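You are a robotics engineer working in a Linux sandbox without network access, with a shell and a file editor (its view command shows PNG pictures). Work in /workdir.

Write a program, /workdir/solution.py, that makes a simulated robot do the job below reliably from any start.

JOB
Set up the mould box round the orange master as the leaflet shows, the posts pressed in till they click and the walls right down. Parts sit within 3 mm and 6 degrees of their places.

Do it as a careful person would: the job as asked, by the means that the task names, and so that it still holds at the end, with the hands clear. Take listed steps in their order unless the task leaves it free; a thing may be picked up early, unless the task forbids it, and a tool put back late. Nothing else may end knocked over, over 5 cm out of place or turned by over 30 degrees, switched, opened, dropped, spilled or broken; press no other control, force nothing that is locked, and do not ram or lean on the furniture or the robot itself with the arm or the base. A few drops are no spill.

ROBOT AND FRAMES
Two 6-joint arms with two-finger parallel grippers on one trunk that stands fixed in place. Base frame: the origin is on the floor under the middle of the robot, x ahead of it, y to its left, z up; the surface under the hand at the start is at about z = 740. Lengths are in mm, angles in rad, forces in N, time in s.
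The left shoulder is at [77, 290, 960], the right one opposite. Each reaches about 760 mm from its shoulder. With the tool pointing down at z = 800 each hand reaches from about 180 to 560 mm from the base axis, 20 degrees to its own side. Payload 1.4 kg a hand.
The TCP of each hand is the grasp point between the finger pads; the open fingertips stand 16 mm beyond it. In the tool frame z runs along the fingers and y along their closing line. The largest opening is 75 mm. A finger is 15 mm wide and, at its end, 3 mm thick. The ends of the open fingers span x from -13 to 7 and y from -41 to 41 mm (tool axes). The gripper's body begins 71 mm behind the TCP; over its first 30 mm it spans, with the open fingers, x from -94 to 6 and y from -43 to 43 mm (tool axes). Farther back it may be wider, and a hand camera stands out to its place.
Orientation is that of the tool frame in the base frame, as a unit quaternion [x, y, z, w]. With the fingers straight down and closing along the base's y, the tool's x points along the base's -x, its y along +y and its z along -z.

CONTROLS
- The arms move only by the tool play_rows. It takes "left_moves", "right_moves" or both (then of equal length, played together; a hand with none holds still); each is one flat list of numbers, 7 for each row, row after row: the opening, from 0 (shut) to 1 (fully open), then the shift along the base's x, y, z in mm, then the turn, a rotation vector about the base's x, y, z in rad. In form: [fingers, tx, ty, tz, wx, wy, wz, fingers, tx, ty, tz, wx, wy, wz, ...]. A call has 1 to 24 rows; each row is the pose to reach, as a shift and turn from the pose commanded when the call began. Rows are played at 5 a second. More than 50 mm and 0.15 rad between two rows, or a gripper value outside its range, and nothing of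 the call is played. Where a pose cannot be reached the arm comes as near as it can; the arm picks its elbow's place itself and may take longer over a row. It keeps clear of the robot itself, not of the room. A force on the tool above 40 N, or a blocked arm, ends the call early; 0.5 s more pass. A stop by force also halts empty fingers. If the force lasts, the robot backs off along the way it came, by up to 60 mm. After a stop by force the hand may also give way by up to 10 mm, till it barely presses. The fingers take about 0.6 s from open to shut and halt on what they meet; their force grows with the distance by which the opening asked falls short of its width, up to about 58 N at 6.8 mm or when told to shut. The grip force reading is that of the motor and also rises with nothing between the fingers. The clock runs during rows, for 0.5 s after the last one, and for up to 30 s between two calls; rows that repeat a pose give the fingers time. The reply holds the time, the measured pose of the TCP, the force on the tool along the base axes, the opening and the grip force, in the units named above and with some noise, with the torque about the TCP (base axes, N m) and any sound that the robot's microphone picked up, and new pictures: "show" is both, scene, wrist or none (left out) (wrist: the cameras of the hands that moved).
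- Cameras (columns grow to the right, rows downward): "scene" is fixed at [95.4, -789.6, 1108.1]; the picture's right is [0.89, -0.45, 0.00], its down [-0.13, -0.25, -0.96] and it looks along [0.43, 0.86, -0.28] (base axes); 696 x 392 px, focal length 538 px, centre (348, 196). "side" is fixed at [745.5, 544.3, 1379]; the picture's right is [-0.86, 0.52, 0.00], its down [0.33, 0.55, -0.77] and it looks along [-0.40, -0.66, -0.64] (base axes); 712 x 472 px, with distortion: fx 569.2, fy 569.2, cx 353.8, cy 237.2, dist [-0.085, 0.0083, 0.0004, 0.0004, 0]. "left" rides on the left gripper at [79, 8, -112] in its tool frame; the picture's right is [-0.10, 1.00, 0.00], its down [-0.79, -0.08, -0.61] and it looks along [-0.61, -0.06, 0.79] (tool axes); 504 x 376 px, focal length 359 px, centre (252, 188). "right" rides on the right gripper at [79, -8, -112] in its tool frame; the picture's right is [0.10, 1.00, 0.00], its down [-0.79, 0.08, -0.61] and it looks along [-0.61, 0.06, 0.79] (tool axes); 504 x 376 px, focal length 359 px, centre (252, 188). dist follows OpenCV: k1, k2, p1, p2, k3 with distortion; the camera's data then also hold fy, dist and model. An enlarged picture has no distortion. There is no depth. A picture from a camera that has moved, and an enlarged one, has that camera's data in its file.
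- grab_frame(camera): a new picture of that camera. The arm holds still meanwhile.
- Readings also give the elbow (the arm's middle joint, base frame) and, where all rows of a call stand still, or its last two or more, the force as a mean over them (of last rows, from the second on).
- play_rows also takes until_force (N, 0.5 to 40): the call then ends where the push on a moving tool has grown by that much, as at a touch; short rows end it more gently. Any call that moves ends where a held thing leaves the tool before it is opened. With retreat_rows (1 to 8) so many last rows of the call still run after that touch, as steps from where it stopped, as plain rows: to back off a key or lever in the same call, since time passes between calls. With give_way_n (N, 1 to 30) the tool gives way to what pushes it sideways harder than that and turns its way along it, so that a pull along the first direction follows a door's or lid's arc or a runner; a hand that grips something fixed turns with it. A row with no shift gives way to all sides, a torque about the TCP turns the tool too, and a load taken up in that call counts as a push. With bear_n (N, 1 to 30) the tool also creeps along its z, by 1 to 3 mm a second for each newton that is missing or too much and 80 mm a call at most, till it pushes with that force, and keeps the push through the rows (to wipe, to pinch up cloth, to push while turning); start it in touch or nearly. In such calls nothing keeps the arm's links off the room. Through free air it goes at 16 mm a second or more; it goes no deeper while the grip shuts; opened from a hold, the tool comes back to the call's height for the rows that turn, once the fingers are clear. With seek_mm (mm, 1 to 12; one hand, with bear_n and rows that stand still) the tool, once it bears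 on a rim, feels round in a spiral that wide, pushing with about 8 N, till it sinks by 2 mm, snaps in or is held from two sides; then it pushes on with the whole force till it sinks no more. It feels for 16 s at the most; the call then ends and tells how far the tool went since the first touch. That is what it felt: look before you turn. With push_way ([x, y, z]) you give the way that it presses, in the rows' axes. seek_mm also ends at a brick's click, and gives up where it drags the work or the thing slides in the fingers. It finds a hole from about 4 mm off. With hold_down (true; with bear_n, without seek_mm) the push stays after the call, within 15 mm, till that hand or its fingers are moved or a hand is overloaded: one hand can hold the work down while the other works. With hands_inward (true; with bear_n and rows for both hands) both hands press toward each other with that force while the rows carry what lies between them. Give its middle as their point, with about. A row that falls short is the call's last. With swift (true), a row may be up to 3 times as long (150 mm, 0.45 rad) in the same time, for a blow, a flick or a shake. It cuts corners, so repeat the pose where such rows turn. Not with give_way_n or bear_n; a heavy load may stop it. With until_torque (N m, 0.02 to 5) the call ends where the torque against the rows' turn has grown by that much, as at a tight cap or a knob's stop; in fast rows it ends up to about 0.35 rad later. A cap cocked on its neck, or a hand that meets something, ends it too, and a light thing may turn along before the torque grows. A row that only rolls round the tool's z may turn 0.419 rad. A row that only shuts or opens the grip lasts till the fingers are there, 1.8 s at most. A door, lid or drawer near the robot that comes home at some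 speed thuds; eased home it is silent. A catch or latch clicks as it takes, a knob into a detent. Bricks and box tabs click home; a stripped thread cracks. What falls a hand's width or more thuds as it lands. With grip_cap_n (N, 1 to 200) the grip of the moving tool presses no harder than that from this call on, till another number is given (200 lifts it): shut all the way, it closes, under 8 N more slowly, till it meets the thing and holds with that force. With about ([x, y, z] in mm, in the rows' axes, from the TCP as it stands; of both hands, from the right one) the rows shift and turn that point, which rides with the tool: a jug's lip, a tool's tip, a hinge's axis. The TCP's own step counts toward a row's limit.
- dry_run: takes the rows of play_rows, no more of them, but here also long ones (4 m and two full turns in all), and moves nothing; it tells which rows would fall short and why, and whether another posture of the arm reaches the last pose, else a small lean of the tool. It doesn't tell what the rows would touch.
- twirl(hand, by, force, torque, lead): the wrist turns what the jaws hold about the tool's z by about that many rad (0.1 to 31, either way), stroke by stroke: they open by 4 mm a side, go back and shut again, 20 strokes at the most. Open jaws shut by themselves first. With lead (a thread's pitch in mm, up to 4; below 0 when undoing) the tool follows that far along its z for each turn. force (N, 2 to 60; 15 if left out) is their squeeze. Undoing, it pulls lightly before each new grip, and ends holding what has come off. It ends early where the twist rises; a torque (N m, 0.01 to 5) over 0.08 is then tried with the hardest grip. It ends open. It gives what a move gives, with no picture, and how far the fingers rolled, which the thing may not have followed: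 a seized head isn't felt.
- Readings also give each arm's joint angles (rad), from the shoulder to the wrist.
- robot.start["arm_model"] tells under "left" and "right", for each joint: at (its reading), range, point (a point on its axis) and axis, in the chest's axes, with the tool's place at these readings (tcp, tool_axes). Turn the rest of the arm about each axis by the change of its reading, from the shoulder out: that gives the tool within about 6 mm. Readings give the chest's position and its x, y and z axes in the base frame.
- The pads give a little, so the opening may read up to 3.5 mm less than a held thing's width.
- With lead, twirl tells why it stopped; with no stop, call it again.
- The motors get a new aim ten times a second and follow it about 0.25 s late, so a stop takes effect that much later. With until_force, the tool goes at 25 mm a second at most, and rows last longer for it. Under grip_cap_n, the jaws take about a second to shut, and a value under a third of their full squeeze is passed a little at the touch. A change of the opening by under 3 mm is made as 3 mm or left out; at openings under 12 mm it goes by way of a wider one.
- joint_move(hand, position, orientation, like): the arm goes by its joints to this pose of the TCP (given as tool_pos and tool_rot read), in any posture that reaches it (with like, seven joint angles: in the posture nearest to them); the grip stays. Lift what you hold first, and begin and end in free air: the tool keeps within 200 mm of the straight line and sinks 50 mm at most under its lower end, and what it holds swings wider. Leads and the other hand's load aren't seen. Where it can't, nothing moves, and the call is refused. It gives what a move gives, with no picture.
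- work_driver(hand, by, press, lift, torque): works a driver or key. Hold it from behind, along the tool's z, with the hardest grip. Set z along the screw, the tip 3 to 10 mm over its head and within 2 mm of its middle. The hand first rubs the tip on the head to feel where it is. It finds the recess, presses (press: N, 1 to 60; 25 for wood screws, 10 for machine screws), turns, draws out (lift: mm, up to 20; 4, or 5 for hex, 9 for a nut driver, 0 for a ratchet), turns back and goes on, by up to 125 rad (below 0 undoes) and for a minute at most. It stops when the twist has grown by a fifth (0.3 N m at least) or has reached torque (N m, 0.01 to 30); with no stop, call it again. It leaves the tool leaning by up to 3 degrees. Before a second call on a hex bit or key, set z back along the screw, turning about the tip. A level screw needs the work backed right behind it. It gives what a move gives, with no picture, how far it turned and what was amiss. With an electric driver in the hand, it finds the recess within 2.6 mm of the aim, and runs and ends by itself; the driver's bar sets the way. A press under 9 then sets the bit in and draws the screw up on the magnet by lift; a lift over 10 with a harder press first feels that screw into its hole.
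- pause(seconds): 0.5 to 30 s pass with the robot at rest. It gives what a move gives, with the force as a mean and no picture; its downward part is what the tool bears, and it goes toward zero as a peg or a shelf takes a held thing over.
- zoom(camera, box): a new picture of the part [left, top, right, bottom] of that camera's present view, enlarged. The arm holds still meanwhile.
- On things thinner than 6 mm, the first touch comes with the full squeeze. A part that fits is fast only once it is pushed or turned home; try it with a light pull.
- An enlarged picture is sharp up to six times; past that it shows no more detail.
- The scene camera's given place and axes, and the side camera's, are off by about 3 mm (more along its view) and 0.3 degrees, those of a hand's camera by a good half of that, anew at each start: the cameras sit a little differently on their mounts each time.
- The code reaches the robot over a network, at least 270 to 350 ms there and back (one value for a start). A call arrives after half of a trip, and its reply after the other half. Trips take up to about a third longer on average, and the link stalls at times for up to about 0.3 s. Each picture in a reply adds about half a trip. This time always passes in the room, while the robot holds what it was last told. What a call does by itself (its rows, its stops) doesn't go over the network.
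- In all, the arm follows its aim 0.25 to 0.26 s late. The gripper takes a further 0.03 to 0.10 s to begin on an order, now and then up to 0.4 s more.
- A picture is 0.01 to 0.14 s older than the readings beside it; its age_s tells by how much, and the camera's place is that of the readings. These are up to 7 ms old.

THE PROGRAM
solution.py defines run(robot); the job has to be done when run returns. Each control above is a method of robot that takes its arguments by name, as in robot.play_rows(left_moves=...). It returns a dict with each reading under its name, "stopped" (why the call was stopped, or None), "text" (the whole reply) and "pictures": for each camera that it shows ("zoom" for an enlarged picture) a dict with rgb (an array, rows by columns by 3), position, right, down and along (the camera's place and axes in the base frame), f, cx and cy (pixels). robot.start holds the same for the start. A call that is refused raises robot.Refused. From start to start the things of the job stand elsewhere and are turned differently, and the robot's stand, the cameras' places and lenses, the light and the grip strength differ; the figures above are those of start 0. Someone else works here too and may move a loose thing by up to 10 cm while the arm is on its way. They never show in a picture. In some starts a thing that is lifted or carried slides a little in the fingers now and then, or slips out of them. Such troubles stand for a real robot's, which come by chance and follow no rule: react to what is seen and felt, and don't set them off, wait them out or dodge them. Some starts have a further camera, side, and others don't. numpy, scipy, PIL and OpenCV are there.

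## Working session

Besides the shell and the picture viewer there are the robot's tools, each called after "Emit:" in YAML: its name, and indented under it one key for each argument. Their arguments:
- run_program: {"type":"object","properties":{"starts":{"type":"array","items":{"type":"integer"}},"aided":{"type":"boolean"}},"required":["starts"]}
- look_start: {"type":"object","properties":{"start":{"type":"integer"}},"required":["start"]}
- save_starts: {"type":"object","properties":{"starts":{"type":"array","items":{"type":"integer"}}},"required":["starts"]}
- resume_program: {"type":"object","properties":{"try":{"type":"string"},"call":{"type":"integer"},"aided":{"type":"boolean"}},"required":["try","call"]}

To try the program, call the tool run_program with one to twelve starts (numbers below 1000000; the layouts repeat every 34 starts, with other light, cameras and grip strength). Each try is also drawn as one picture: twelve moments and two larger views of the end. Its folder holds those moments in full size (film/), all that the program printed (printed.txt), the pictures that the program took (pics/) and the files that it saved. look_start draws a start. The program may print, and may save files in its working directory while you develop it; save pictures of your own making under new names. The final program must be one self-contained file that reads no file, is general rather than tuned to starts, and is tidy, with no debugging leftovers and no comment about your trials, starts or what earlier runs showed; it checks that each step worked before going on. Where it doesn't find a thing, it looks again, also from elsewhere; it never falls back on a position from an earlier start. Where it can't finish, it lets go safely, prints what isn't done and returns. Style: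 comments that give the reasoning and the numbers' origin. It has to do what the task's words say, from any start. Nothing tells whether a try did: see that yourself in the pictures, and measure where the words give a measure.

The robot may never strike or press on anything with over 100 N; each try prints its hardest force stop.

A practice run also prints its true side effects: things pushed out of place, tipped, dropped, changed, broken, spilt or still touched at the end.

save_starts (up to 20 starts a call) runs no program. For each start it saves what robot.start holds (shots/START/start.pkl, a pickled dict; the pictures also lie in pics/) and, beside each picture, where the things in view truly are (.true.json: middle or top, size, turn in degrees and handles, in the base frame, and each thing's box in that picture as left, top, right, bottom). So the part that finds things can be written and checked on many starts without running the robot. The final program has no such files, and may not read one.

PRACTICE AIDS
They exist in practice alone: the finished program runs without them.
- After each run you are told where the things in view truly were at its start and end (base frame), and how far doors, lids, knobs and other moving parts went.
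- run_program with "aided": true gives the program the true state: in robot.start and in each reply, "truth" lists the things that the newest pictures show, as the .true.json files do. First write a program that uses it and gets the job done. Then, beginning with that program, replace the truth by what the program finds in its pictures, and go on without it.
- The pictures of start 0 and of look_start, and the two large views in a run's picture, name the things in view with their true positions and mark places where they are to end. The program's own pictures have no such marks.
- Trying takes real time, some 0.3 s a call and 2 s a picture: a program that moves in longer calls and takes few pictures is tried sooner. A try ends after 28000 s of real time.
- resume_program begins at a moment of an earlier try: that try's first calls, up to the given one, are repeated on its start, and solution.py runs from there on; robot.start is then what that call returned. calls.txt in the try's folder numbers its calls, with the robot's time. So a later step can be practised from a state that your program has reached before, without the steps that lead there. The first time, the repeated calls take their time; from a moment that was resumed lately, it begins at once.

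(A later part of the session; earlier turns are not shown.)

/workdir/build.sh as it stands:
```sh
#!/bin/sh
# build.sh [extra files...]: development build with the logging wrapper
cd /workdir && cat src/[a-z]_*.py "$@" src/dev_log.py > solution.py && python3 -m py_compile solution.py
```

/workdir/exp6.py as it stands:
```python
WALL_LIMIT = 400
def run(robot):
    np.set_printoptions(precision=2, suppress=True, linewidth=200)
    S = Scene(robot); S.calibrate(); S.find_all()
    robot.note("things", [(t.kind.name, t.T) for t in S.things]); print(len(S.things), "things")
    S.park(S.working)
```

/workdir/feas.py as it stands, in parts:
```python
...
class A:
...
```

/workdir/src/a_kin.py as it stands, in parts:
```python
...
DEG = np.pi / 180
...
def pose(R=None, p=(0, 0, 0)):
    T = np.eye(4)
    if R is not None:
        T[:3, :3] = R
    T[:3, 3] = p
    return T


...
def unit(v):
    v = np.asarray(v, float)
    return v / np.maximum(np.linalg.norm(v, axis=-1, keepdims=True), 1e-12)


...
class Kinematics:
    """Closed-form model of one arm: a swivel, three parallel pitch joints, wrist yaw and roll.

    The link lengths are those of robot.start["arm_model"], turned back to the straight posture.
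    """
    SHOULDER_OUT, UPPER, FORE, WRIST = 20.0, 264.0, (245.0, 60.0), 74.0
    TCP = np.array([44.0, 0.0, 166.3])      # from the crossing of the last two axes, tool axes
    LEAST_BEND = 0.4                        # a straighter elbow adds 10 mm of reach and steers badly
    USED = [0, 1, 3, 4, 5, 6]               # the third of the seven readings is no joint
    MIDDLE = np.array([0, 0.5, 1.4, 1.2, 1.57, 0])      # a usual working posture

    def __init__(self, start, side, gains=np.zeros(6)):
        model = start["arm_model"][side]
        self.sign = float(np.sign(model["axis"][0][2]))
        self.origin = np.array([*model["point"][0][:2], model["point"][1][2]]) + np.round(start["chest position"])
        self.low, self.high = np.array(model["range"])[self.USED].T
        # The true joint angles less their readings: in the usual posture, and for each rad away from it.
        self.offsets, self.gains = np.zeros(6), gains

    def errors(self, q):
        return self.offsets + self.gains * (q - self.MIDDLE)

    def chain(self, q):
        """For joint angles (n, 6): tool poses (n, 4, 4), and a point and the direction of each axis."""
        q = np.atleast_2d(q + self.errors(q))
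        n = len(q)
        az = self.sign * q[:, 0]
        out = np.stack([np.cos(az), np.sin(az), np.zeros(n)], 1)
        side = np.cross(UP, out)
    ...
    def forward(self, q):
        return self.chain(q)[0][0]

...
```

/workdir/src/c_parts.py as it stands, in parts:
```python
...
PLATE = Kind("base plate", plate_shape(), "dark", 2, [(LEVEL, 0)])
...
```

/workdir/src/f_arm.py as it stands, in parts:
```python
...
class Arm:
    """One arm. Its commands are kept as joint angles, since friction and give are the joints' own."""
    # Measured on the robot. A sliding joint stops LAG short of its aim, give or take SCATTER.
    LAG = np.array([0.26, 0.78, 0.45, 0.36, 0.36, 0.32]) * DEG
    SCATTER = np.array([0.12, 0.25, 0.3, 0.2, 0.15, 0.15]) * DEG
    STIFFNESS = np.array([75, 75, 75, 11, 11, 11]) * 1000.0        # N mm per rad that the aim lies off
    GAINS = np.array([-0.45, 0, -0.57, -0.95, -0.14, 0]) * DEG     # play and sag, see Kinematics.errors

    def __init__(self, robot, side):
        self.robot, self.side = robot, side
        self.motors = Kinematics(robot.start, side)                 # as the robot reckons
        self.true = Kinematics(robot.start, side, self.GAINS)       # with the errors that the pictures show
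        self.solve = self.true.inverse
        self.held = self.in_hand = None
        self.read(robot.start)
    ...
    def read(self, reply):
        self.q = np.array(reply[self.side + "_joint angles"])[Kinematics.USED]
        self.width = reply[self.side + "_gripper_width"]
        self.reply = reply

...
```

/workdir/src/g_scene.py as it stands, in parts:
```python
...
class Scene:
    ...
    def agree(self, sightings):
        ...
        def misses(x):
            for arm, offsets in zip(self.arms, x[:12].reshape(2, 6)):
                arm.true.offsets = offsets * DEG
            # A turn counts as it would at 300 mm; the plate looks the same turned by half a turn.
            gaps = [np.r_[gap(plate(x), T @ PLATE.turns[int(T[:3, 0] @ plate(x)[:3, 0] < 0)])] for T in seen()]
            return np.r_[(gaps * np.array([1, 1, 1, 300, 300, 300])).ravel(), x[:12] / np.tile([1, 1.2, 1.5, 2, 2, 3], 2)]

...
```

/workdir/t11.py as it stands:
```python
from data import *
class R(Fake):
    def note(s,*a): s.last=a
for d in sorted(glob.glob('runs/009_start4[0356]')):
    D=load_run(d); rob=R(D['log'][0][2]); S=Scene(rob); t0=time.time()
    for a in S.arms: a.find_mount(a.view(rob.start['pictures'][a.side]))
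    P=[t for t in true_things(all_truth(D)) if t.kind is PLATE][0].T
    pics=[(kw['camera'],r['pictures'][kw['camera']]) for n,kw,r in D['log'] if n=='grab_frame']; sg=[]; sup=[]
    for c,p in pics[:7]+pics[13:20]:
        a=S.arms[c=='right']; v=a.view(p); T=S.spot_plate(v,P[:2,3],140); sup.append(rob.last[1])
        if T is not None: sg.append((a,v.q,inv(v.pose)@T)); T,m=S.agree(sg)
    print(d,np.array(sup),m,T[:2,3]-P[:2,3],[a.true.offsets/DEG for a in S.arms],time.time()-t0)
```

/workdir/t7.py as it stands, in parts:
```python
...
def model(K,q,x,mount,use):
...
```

```bash
cd /workdir && cat > t14.py <<'E'
from data import *
ALL=pickle.load(open('plate_sg.pkl','rb'))
pr=np.r_[[3]*6,[15]*3]; B=[];Dp=[];O=[]
for d,P,sg in ALL:
    start=pickle.load(open(d+'/log.pkl','rb'))['log'][0][2]
    for side in('left','right'):
        K=Kinematics(st,side,Arm.GAINS*0); q=np.array([s[1] for s in sg if s[0]==side]); M=np.array([s[2] for s in sg if s[0]==side])
        K.offsets=np.zeros(6); W=K.chain(q)[0]@M; M=np.array([m@PLATE.turns[int(w[:3,0]@P[:3,0]<0)] for m,w in zip(M,W)])
        def res(x):
            K.offsets=x[:6]*DEG; W=pose(None,x[6:])@K.chain(q)[0]@M
            e=np.c_[W[:,:3,3]-P[:3,3],300*Rotation.from_matrix(W[:,:3,:3]@P[:3,:3].T).as_rotvec()]; e[:,5]-=0.5*e[:,5].mean()
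            return np.r_[e.ravel(),x/pr]
        r=least_squares(res,np.zeros(9)); x=r.x
        q0=np.array(start[side+'_joint angles'])[Kinematics.USED]; K.offsets=x[:6]*DEG; a=K.forward(q0); K.offsets=np.zeros(6); b=K.forward(q0)
        print(d[-2:],side[0],x,'disp',a[:3,3]-b[:3,3],'q0',q0,'%.0f'%(2*r.cost)); B.append(x[6:]); Dp.append(a[:3,3]-b[:3,3]); O.append(x[:6])
B=np.array(B);Dp=np.array(Dp)
for i in range(3):
    c=np.polyfit(Dp[:,i],B[:,i],1); print(c,np.std(B[:,i]),np.std(B[:,i]-np.polyval(c,Dp[:,i])))
E
python3 t14.py
```

```text
34 l [-0.4   0.39  0.81 -0.07  1.36 -1.68 -1.6  -5.23  3.94] disp [ 1.89  7.94 -5.69] q0 [0.76 0.27 1.59 1.26 1.58 0.76] 28
34 r [ 0.05 -0.06  1.13 -0.15  1.27 -2.06  2.56  4.5   2.55] disp [-1.42 -6.16 -4.33] q0 [0.46 0.14 1.49 1.5  1.56 0.46] 28
35 l [-0.22 -1.01  1.72  1.74  1.65  4.06  9.94 -2.9  -2.29] disp [-15.41  -5.71  -0.3 ] q0 [-0.54  0.09  1.62  1.42  1.58 -0.53] 33
35 r [ 0.41 -0.75  1.69 -1.06  2.51 -3.    1.05  6.11  1.37] disp [ 0.11 -8.31 -4.45] q0 [0.46 0.13 1.58 1.43 1.56 0.46] 29
36 l [-0.07 -0.12  1.34 -1.12  2.01  2.57 -0.88 -3.57  3.39] disp [-4.65  2.2  -4.09] q0 [-0.67  0.41  1.42  1.31  1.58 -0.66] 18
36 r [-0.59 -0.05  0.62  0.79 -0.35  2.23  3.53  0.16 -0.85] disp [-5.76  3.29 -1.69] q0 [-0.53  0.1   1.57  1.47  1.58 -0.52] 27
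37 l [-0.49 -0.29  1.16 -0.89  1.66 -2.45 -2.88 -8.56  1.35] disp [-5.39  6.7  -2.83] q0 [-0.57  0.09  1.82  1.23  1.58 -0.57] 27
37 r [-1.14 -0.22  1.19 -0.12 -1.42  1.36  1.15  0.97  0.65] disp [-5.04  3.3  -4.12] q0 [-0.59  0.1   1.8   1.24  1.58 -0.59] 31
38 l [-0.09 -0.04  0.8   0.55  0.48  3.76  4.34  1.23  0.64] disp [-4.87  0.74 -2.43] q0 [0.32 0.29 1.57 1.27 1.56 0.32] 30
38 r [-0.28  0.48  0.5   1.24  0.22 -1.15  5.32  1.66  3.97] disp [-7.71  0.9  -2.76] q0 [-0.46  0.1   1.82  1.23  1.57 -0.46] 23
39 l [-0.15  0.03  1.11 -1.73  1.4   0.19 -5.63 -2.86  1.95] disp [ 0.06  4.98 -4.94] q0 [-0.38  0.11  1.8   1.22  1.58 -0.38] 42
39 r [ 0.1  -0.9   1.17  2.12  2.23 -3.57 10.21  7.31 -2.7 ] disp [-12.35 -11.67   1.11] q0 [0.22 0.14 1.63 1.37 1.56 0.22] 47
40 l [-0.21 -0.04  0.92 -1.78  1.18 -0.64 -6.81 -3.42  2.33] disp [ 5.69  2.49 -4.79] q0 [0.5  0.19 1.52 1.43 1.56 0.49] 26
40 r [-0.94  0.8   0.1   2.49  0.1  -1.32  5.19  3.86  1.45] disp [ -6.76 -10.49  -2.25] q0 [0.51 0.23 1.65 1.26 1.56 0.51] 41
41 l [-0.11 -0.12  0.37 -0.46  0.83 -4.68 -1.73 -5.35  0.45] disp [ 1.75  6.02 -1.43] q0 [0.44 0.1  1.67 1.36 1.56 0.44] 20
41 r [-1.09 -0.11  1.44 -1.94 -1.4  -1.38 -6.54  2.55  1.74] disp [ 0.49 -2.35 -6.66] q0 [-0.48  0.11  1.8   1.23  1.58 -0.48] 58
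42 l [ 0.16 -0.4   1.64 -3.2   1.42  3.27 -7.28 -0.04  4.05] disp [ 3.05  3.53 -5.77] q0 [-0.59  0.09  1.82  1.22  1.58 -0.58] 33
42 r [-0.93  0.08  0.44 -0.32  0.21 -1.21 -4.92  6.33  0.15] disp [-3.56 -4.38 -2.1 ] q0 [-0.57  0.1   1.81  1.23  1.58 -0.56] 36
43 l [-1.35 -0.3   1.45 -0.67 -2.81  1.87  1.47  2.06  2.65] disp [-2.92 -2.87 -3.44] q0 [0.41 0.05 1.62 1.47 1.56 0.4 ] 28
43 r [-0.09  0.18  0.56  0.81  1.69 -5.25  1.47  7.24  1.16] disp [ -1.6  -11.76  -3.09] q0 [0.59 0.36 1.48 1.29 1.56 0.59] 32
44 l [-0.81 -0.26  1.57 -1.2  -0.99 -1.5  -0.92 -2.5   2.24] disp [-0.15  3.08 -4.97] q0 [0.56 0.3  1.48 1.36 1.58 0.56] 22
44 r [-0.91 -0.11  0.98 -1.28 -0.44  2.36 -5.09  1.5   1.57] disp [ 1.82 -0.95 -3.92] q0 [0.24 0.17 1.72 1.25 1.56 0.24] 43
45 l [  1.07  -0.62   0.2   -3.55   4.14  -1.59 -13.81  -5.    -1.51] disp [15.27  1.79 -0.15] q0 [0.36 0.34 1.5  1.31 1.58 0.36] 31
45 r [-0.55  0.73  0.04  4.97  1.38  0.43 14.94  3.96 -1.63] disp [-20.81   4.67   2.03] q0 [-0.5   0.09  1.62  1.44  1.57 -0.5 ] 44
46 l [-0.86 -0.17  0.76 -0.25 -0.45  2.8  -1.36 -1.34  0.51] disp [-3.57 -1.16 -2.45] q0 [-0.47  0.1   1.82  1.23  1.58 -0.46] 26
46 r [-0.09  0.02  0.71  1.08  2.01 -0.81  3.15  4.74  0.39] disp [-6.02 -8.54 -2.11] q0 [0.24 0.17 1.72 1.24 1.56 0.24] 31
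[-0.82 -2.27] 6.097915237437247 2.5123211266081484
[-0.57  0.01] 4.256963226255222 2.6826951086017616
[-0.72 -1.02] 1.8158965211611167 1.0337468375970797
```

```bash
cd /workdir && cat > t14.py <<'E'
from data import *
ALL=pickle.load(open('plate_sg.pkl','rb')); A=[]
for d,P,sg in ALL:
    start=pickle.load(open(d+'/log.pkl','rb'))['log'][0][2]
    for side in('left','right'):
        K=Kinematics(st,side,Arm.GAINS*0); q=np.array([s[1] for s in sg if s[0]==side]); M=np.array([s[2] for s in sg if s[0]==side])
        W=K.chain(q)[0]@M; M=np.array([m@PLATE.turns[int(w[:3,0]@P[:3,0]<0)] for m,w in zip(M,W)])
        A.append((K,q,M,P,np.array(start[side+'_joint angles'])[Kinematics.USED]))
def run(ref,k,gain=0,free=1e-3):
    C=[];X=[]
    for K,q,M,P,q0 in A:
        qr=q0 if ref is None else np.array(ref); K.gains=Arm.GAINS*gain
        def res(x):
            K.offsets=np.zeros(6); b=K.forward(qr); K.offsets=x[:6]*DEG; a=K.forward(qr)
            W=pose(None,x[6:]-k*(a-b)[:3,3])@K.chain(q)[0]@M
            e=np.c_[W[:,:3,3]-P[:3,3],300*Rotation.from_matrix(W[:,:3,:3]@P[:3,:3].T).as_rotvec()]; e[:,5]-=0.5*e[:,5].mean()
            return np.r_[e.ravel(),x/np.r_[[3]*6,[free]*3]]
        r=least_squares(res,np.zeros(9)); C.append(2*r.cost); X.append(r.x)
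    print(ref,k,gain,free,'chi2 %.1f max %.1f'%(np.mean(C),np.max(C)),np.mean(X,0),np.std(X,0))
run(None,0)
for k in(.6,.8,1): run(None,k)
for j1 in(-.3,0,.2,.4,.6):
    for k in(.7,1): run([j1,.3,1.56,1.27,1.57,j1],k)
run([.2,.3,1.56,1.27,1.57,.2],1,1); run([.2,.3,1.56,1.27,1.57,.2],1,1,10);run([.2,.3,1.56,1.27,1.57,.2],1,0,10);run([.2,.3,1.56,1.27,1.57,.2],1,.5,10)
E
python3 t14.py
```

```text
None 0 0 0.001 chi2 61.6 max 241.4 [-0.05  0.34 -0.05  0.34  0.78 -0.04  0.    0.    0.  ] [0.86 1.22 1.77 2.21 1.46 2.39 0.   0.   0.  ]
None 0.6 0 0.001 chi2 42.8 max 107.5 [-0.11  0.13  0.75 -0.21  0.78 -0.09 -0.    0.   -0.  ] [0.71 0.53 1.11 2.14 1.46 2.59 0.   0.   0.  ]
None 0.8 0 0.001 chi2 47.3 max 107.4 [-0.18  0.29  0.85 -0.43  0.77 -0.14 -0.   -0.   -0.  ] [0.63 0.48 1.26 2.21 1.45 2.65 0.   0.   0.  ]
None 1 0 0.001 chi2 68.5 max 200.8 [-0.28  0.54  0.7  -0.47  0.77 -0.19 -0.   -0.   -0.  ] [0.64 0.6  1.49 1.86 1.44 2.71 0.   0.   0.  ]
[-0.3, 0.3, 1.56, 1.27, 1.57, -0.3] 0.7 0 0.001 chi2 40.4 max 72.5 [ 0.05  0.07  1.09 -0.47  0.79  0.03 -0.    0.   -0.  ] [0.59 0.56 0.98 2.18 1.46 2.5  0.   0.   0.  ]
[-0.3, 0.3, 1.56, 1.27, 1.57, -0.3] 1 0 0.001 chi2 57.3 max 167.7 [ 0.14  0.27  1.11 -0.57  0.81  0.13 -0.    0.   -0.  ] [0.55 0.53 0.97 2.21 1.45 2.48 0.   0.   0.  ]
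[0, 0.3, 1.56, 1.27, 1.57, 0] 0.7 0 0.001 chi2 38.2 max 71.2 [-0.04 -0.01  1.33 -0.59  0.78 -0.03 -0.    0.   -0.  ] [0.57 0.36 0.57 1.92 1.45 2.51 0.   0.   0.  ]
[0, 0.3, 1.56, 1.27, 1.57, 0] 1 0 0.001 chi2 61.0 max 138.6 [ 0.04  0.27  1.34 -0.74  0.81  0.09 -0.   -0.   -0.  ] [0.5  0.44 0.49 1.91 1.45 2.49 0.   0.   0.  ]
[0.2, 0.3, 1.56, 1.27, 1.57, 0.2] 0.7 0 0.001 chi2 40.0 max 71.3 [-0.16 -0.    1.36 -0.61  0.78 -0.11 -0.   -0.   -0.  ] [0.61 0.33 0.56 1.75 1.45 2.52 0.   0.   0.  ]
[0.2, 0.3, 1.56, 1.27, 1.57, 0.2] 1 0 0.001 chi2 75.6 max 247.6 [-0.17  0.41  1.35 -0.88  0.8  -0.04 -0.   -0.   -0.  ] [0.45 0.57 0.9  1.37 1.45 2.49 0.   0.   0.  ]
[0.4, 0.3, 1.56, 1.27, 1.57, 0.4] 0.7 0 0.001 chi2 44.0 max 99.7 [-0.32  0.07  1.21 -0.55  0.78 -0.23 -0.   -0.   -0.  ] [0.76 0.36 0.71 1.69 1.46 2.53 0.   0.   0.  ]
[0.4, 0.3, 1.56, 1.27, 1.57, 0.4] 1 0 0.001 chi2 96.2 max 508.7 [-0.54  0.65  0.96 -0.77  0.79 -0.32 -0.   -0.   -0.  ] [0.56 0.77 1.74 1.08 1.46 2.47 0.   0.   0.  ]
[0.6, 0.3, 1.56, 1.27, 1.57, 0.6] 0.7 0 0.001 chi2 49.1 max 156.4 [-0.46  0.19  0.98 -0.47  0.77 -0.35 -0.   -0.   -0.  ] [1.   0.36 0.68 1.73 1.46 2.56 0.   0.   0.  ]
[0.6, 0.3, 1.56, 1.27, 1.57, 0.6] 1 0 0.001 chi2 106.3 max 521.7 [-0.84  0.78  0.24 -0.24  0.77 -0.58  0.   -0.   -0.  ] [1.09 0.74 1.76 1.22 1.48 2.51 0.   0.   0.  ]
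[0.2, 0.3, 1.56, 1.27, 1.57, 0.2] 1 1 0.001 chi2 56.3 max 146.1 [ 0.24  0.28 -0.02  0.32  0.77 -0.03 -0.   -0.   -0.  ] [0.48 0.53 1.04 1.31 1.45 2.48 0.   0.   0.  ]
[0.2, 0.3, 1.56, 1.27, 1.57, 0.2] 1 1 10 chi2 27.8 max 54.7 [-0.05 -0.55  0.4   0.6   0.76 -0.27 -2.94 -0.71 -2.14] [0.52 0.37 0.53 1.74 1.45 2.53 1.36 1.51 0.94]
[0.2, 0.3, 1.56, 1.27, 1.57, 0.2] 1 0 10 chi2 32.0 max 57.7 [-0.37 -0.1   0.95 -0.17  0.76 -0.28 -2.3  -0.71 -1.78] [0.53 0.42 0.49 1.77 1.45 2.53 1.33 2.19 0.96]
[0.2, 0.3, 1.56, 1.27, 1.57, 0.2] 1 0.5 10 chi2 28.4 max 54.8 [-0.21 -0.33  0.68  0.22  0.76 -0.28 -2.62 -0.71 -1.96] [0.52 0.39 0.51 1.76 1.45 2.53 1.33 1.63 0.95]
```

```bash
cd /workdir && cat > t15.py <<'E'
from data import *
import scipy.sparse as sp
DATA=pickle.load(open('sight.pkl','rb')); A=[]
for d,side,mount,origin,S in DATA:
    A.append((Kinematics(st,side),np.array([s[0] for s in S]),np.array([mount@s[1] for s in S]),np.array([s[2] for s in S]),np.array([np.r_[s[3],1] for s in S]),np.array([s[4] for s in S]),mount))
for d,P,sg in pickle.load(open('plate_sg.pkl','rb')):
  if d.endswith('45'):
    for side in('left','right'):
        K=Kinematics(st,side); q=np.array([s[1] for s in sg if s[0]==side]); M=np.array([s[2] for s in sg if s[0]==side]); W=K.chain(q)[0]@M; M=np.array([m@PLATE.turns[int(w[:3,0]@P[:3,0]<0)] for m,w in zip(M,W)])
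        A.append((K,q,M,np.array([P]*len(q)),np.array([[0,0,0,1.]]*len(q)),np.ones(len(q),bool),A[0][6]))
def go(pr):
    NS=len(pr)
    def one(i,x,s):
        K,q,M,G,mid,pl,mount=A[i]; qr=np.array([.2+s[0],.3,1.56,1.27+s[1],1.57,.2+s[0]]); K.gains=s[2:8]*DEG; K.WRIST=74+s[14]
        K.offsets=np.zeros(6); b=K.forward(qr); K.offsets=x*DEG; a=K.forward(qr)
        T=pose(None,s[8:11]*[1,K.sign,1]-(a-b)[:3,3])@K.chain(q)[0]@pose(None,s[11:14]*[1,K.sign,1]); W=T@M
        e=np.einsum('nij,nj->ni',W-G,mid)[:,:3]; ray=unit(W[:,:3,3]-(T@mount)[:,:3,3]); e=e-ray*(e*ray).sum(1,keepdims=True)*np.where(pl,0.1,0.85)[:,None]
        r=300*Rotation.from_matrix(W[pl,:3,:3]@G[pl,:3,:3].transpose(0,2,1)).as_rotvec(); r[:,2]-=.7*r[:,2].mean()
        return np.r_[e.ravel(),r.ravel(),x/3]
    f=lambda z:np.concatenate([one(i,z[NS+6*i:NS+6*i+6],z[:NS]) for i in range(len(A))]+[z[:NS]/pr])
    n=[len(one(i,np.zeros(6),np.zeros(NS))) for i in range(len(A))]; J=sp.lil_matrix((sum(n)+NS,NS+6*len(A))); J[:,:NS]=1; c=0
    for i,k in enumerate(n): J[c:c+k,NS+6*i:NS+6*i+6]=1; c+=k
    r=least_squares(f,np.zeros(NS+6*len(A)),loss='soft_l1',jac_sparsity=J,x_scale=np.r_[np.minimum(pr,1),np.ones(6*len(A))],max_nfev=40); o=r.x[NS:].reshape(-1,6)
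    print('cost %.0f med %.2f'%(r.cost,np.median(np.abs(r.fun))),r.x[:NS]); print('  off',o.mean(0),o.std(0),flush=True)
e=1e-3
go(np.r_[1,1,[2]*6,[9]*3,[e]*3,e]); go(np.r_[1,e,[e]*6,[9]*3,[e]*3,e]); go(np.r_[1,e,[2]*6,[9]*3,[5]*3,e]); go(np.r_[1,e,[2]*6,[e]*3,[e]*3,e])
E
time python3 t15.py
```

```text
cost 770 med 0.63 [-0.27 -0.06 -0.55  0.04 -0.49 -0.93 -0.19 -0.04  0.79  1.75 -1.48  0.    0.   -0.   -0.  ]
  off [ 0.68 -0.41  0.51  0.36  0.69  0.32] [0.52 0.43 0.43 1.85 1.5  2.5 ]
cost 1044 med 0.72 [-0.29 -0.   -0.    0.   -0.   -0.   -0.   -0.    1.75  0.47 -1.28  0.    0.   -0.   -0.  ]
  off [ 0.53 -0.18  0.98 -0.02  0.71  0.22] [0.49 0.36 0.73 2.07 1.5  2.49]
cost 709 med 0.61 [-0.24 -0.   -0.52  0.1  -0.39 -0.79 -0.13 -0.05  1.31  0.03 -1.84  0.21  1.99 -0.69 -0.  ]
  off [ 0.55 -0.3   0.3   0.48  0.75  0.23] [0.49 0.38 0.39 1.83 1.5  2.51]
cost 838 med 0.64 [-0.18  0.   -0.63  0.58  0.04 -0.74 -0.06 -0.02  0.    0.   -0.   -0.    0.    0.    0.  ]
  off [ 0.62 -0.09 -0.82  1.33  0.64  0.16] [0.46 0.34 0.4  1.78 1.5  2.5 ]
real	0m24.242s
user	0m24.345s
sys	0m0.044s
```

```bash
cd /workdir && python3 - <<'E'
s=open('src/a_kin.py').read()
s=s.replace('''    MIDDLE = np.array([0, 0.5, 1.4, 1.2, 1.57, 0])      # a usual working posture''','''    HOME = np.array([0, 0.3, 1.56, 1.27, 1.57, 0])      # the hand straight down, ahead of its shoulder''')
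s=s.replace('''in the usual posture, and for each rad away from it.''','''in the home posture, and for each rad away from it.''')
s=s.replace('''        self.origin = np.array([*model["point"][0][:2], model["point"][1][2]]) + np.round(start["chest position"])''','''        self.origin = self.shoulder = np.array([*model["point"][0][:2], model["point"][1][2]]) + np.round(start["chest position"])''')
s=s.replace('''        self.offsets, self.gains = np.zeros(6), gains

    def errors(self, q):
        return self.offsets + self.gains * (q - self.MIDDLE)
''','''        self.offsets, self.gains = np.zeros(6), gains
        self.home = self.forward(self.HOME)[:3, 3]

    def errors(self, q):
        return self.offsets + self.gains * (q - self.HOME)

    def set_offsets(self, offsets):
        """Measured on the robot: whatever the offsets, the TCP's place reads true in the home posture."""
        self.offsets, self.origin = offsets, self.shoulder
        self.origin = self.shoulder + self.home - self.forward(self.HOME)[:3, 3]
''')
open('src/a_kin.py','w').write(s)
s=open('src/f_arm.py').read()
s=s.replace("[-0.45, 0, -0.57, -0.95, -0.14, 0]","[-0.55, 0, -0.5, -0.9, -0.2, 0]")
open('src/f_arm.py','w').write(s)
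s=open('src/g_scene.py').read()
s=s.replace("arm.true.offsets = offsets * DEG","arm.true.set_offsets(offsets * DEG)").replace("np.tile([1, 1.2, 1.5, 2, 2, 3], 2)","np.tile([0.8, 0.6, 0.7, 2, 2, 2.5], 2)")
open('src/g_scene.py','w').write(s)
E
python3 t11.py; ./build.sh exp6.py
```

```text
runs/009_start40 [0.64 0.66 0.67 0.7  0.63 0.66 0.69 0.64 0.66 0.56 0.6  0.65 0.65 0.66] [0.62 0.79 0.56 1.06 1.17 0.86 0.69 0.75 0.54 1.04 0.97 0.65 0.99 1.04] [2.98 0.32] [array([-0.2 ,  0.16, -0.09, -1.34,  1.22, -0.67]), array([-0.31,  0.46, -0.24,  2.76,  0.12, -1.29])] 11.90023398399353
runs/009_start43 [0.66 0.69 0.71 0.73 0.69 0.67 0.7  0.64 0.63 0.66 0.65 0.65 0.6  0.67] [0.39 0.79 0.54 0.78 0.93 1.51 0.62 0.67 0.73 0.64 0.9  0.36 0.94 1.07] [1.52 0.49] [array([-1.09,  0.09, -0.14,  0.26, -2.83,  2.01]), array([ 0.49,  0.1 , -0.21,  1.22,  1.7 , -5.29])] 11.904462814331055
runs/009_start45 [0.63 0.62 0.66 0.65 0.56 0.61 0.69 0.69 0.69 0.69 0.7  0.64 0.65 0.71] [0.75 1.13 0.8  0.86 0.94 0.66 0.58 1.04 0.7  0.69 0.81 0.98 0.83 0.83] [2.19 0.18] [array([ 0.62, -0.64,  0.07, -3.81,  4.17, -1.72]), array([ 0.35,  0.39, -0.39,  5.45,  1.38,  0.29])] 12.162213802337646
runs/009_start46 [0.65 0.6  0.65 0.66 0.63 0.63 0.65 0.65 0.62 0.64 0.61 0.61 0.57 0.65] [0.49 0.68 0.78 0.8  0.66 0.89 0.87 0.62 0.72 0.56 1.04 1.02 0.82 1.03] [1.54 1.28] [array([-0.49,  0.05, -0.27,  0.15, -0.43,  2.95]), array([ 0.51,  0.18, -0.14,  1.44,  2.08, -0.66])] 12.55871295928955
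```

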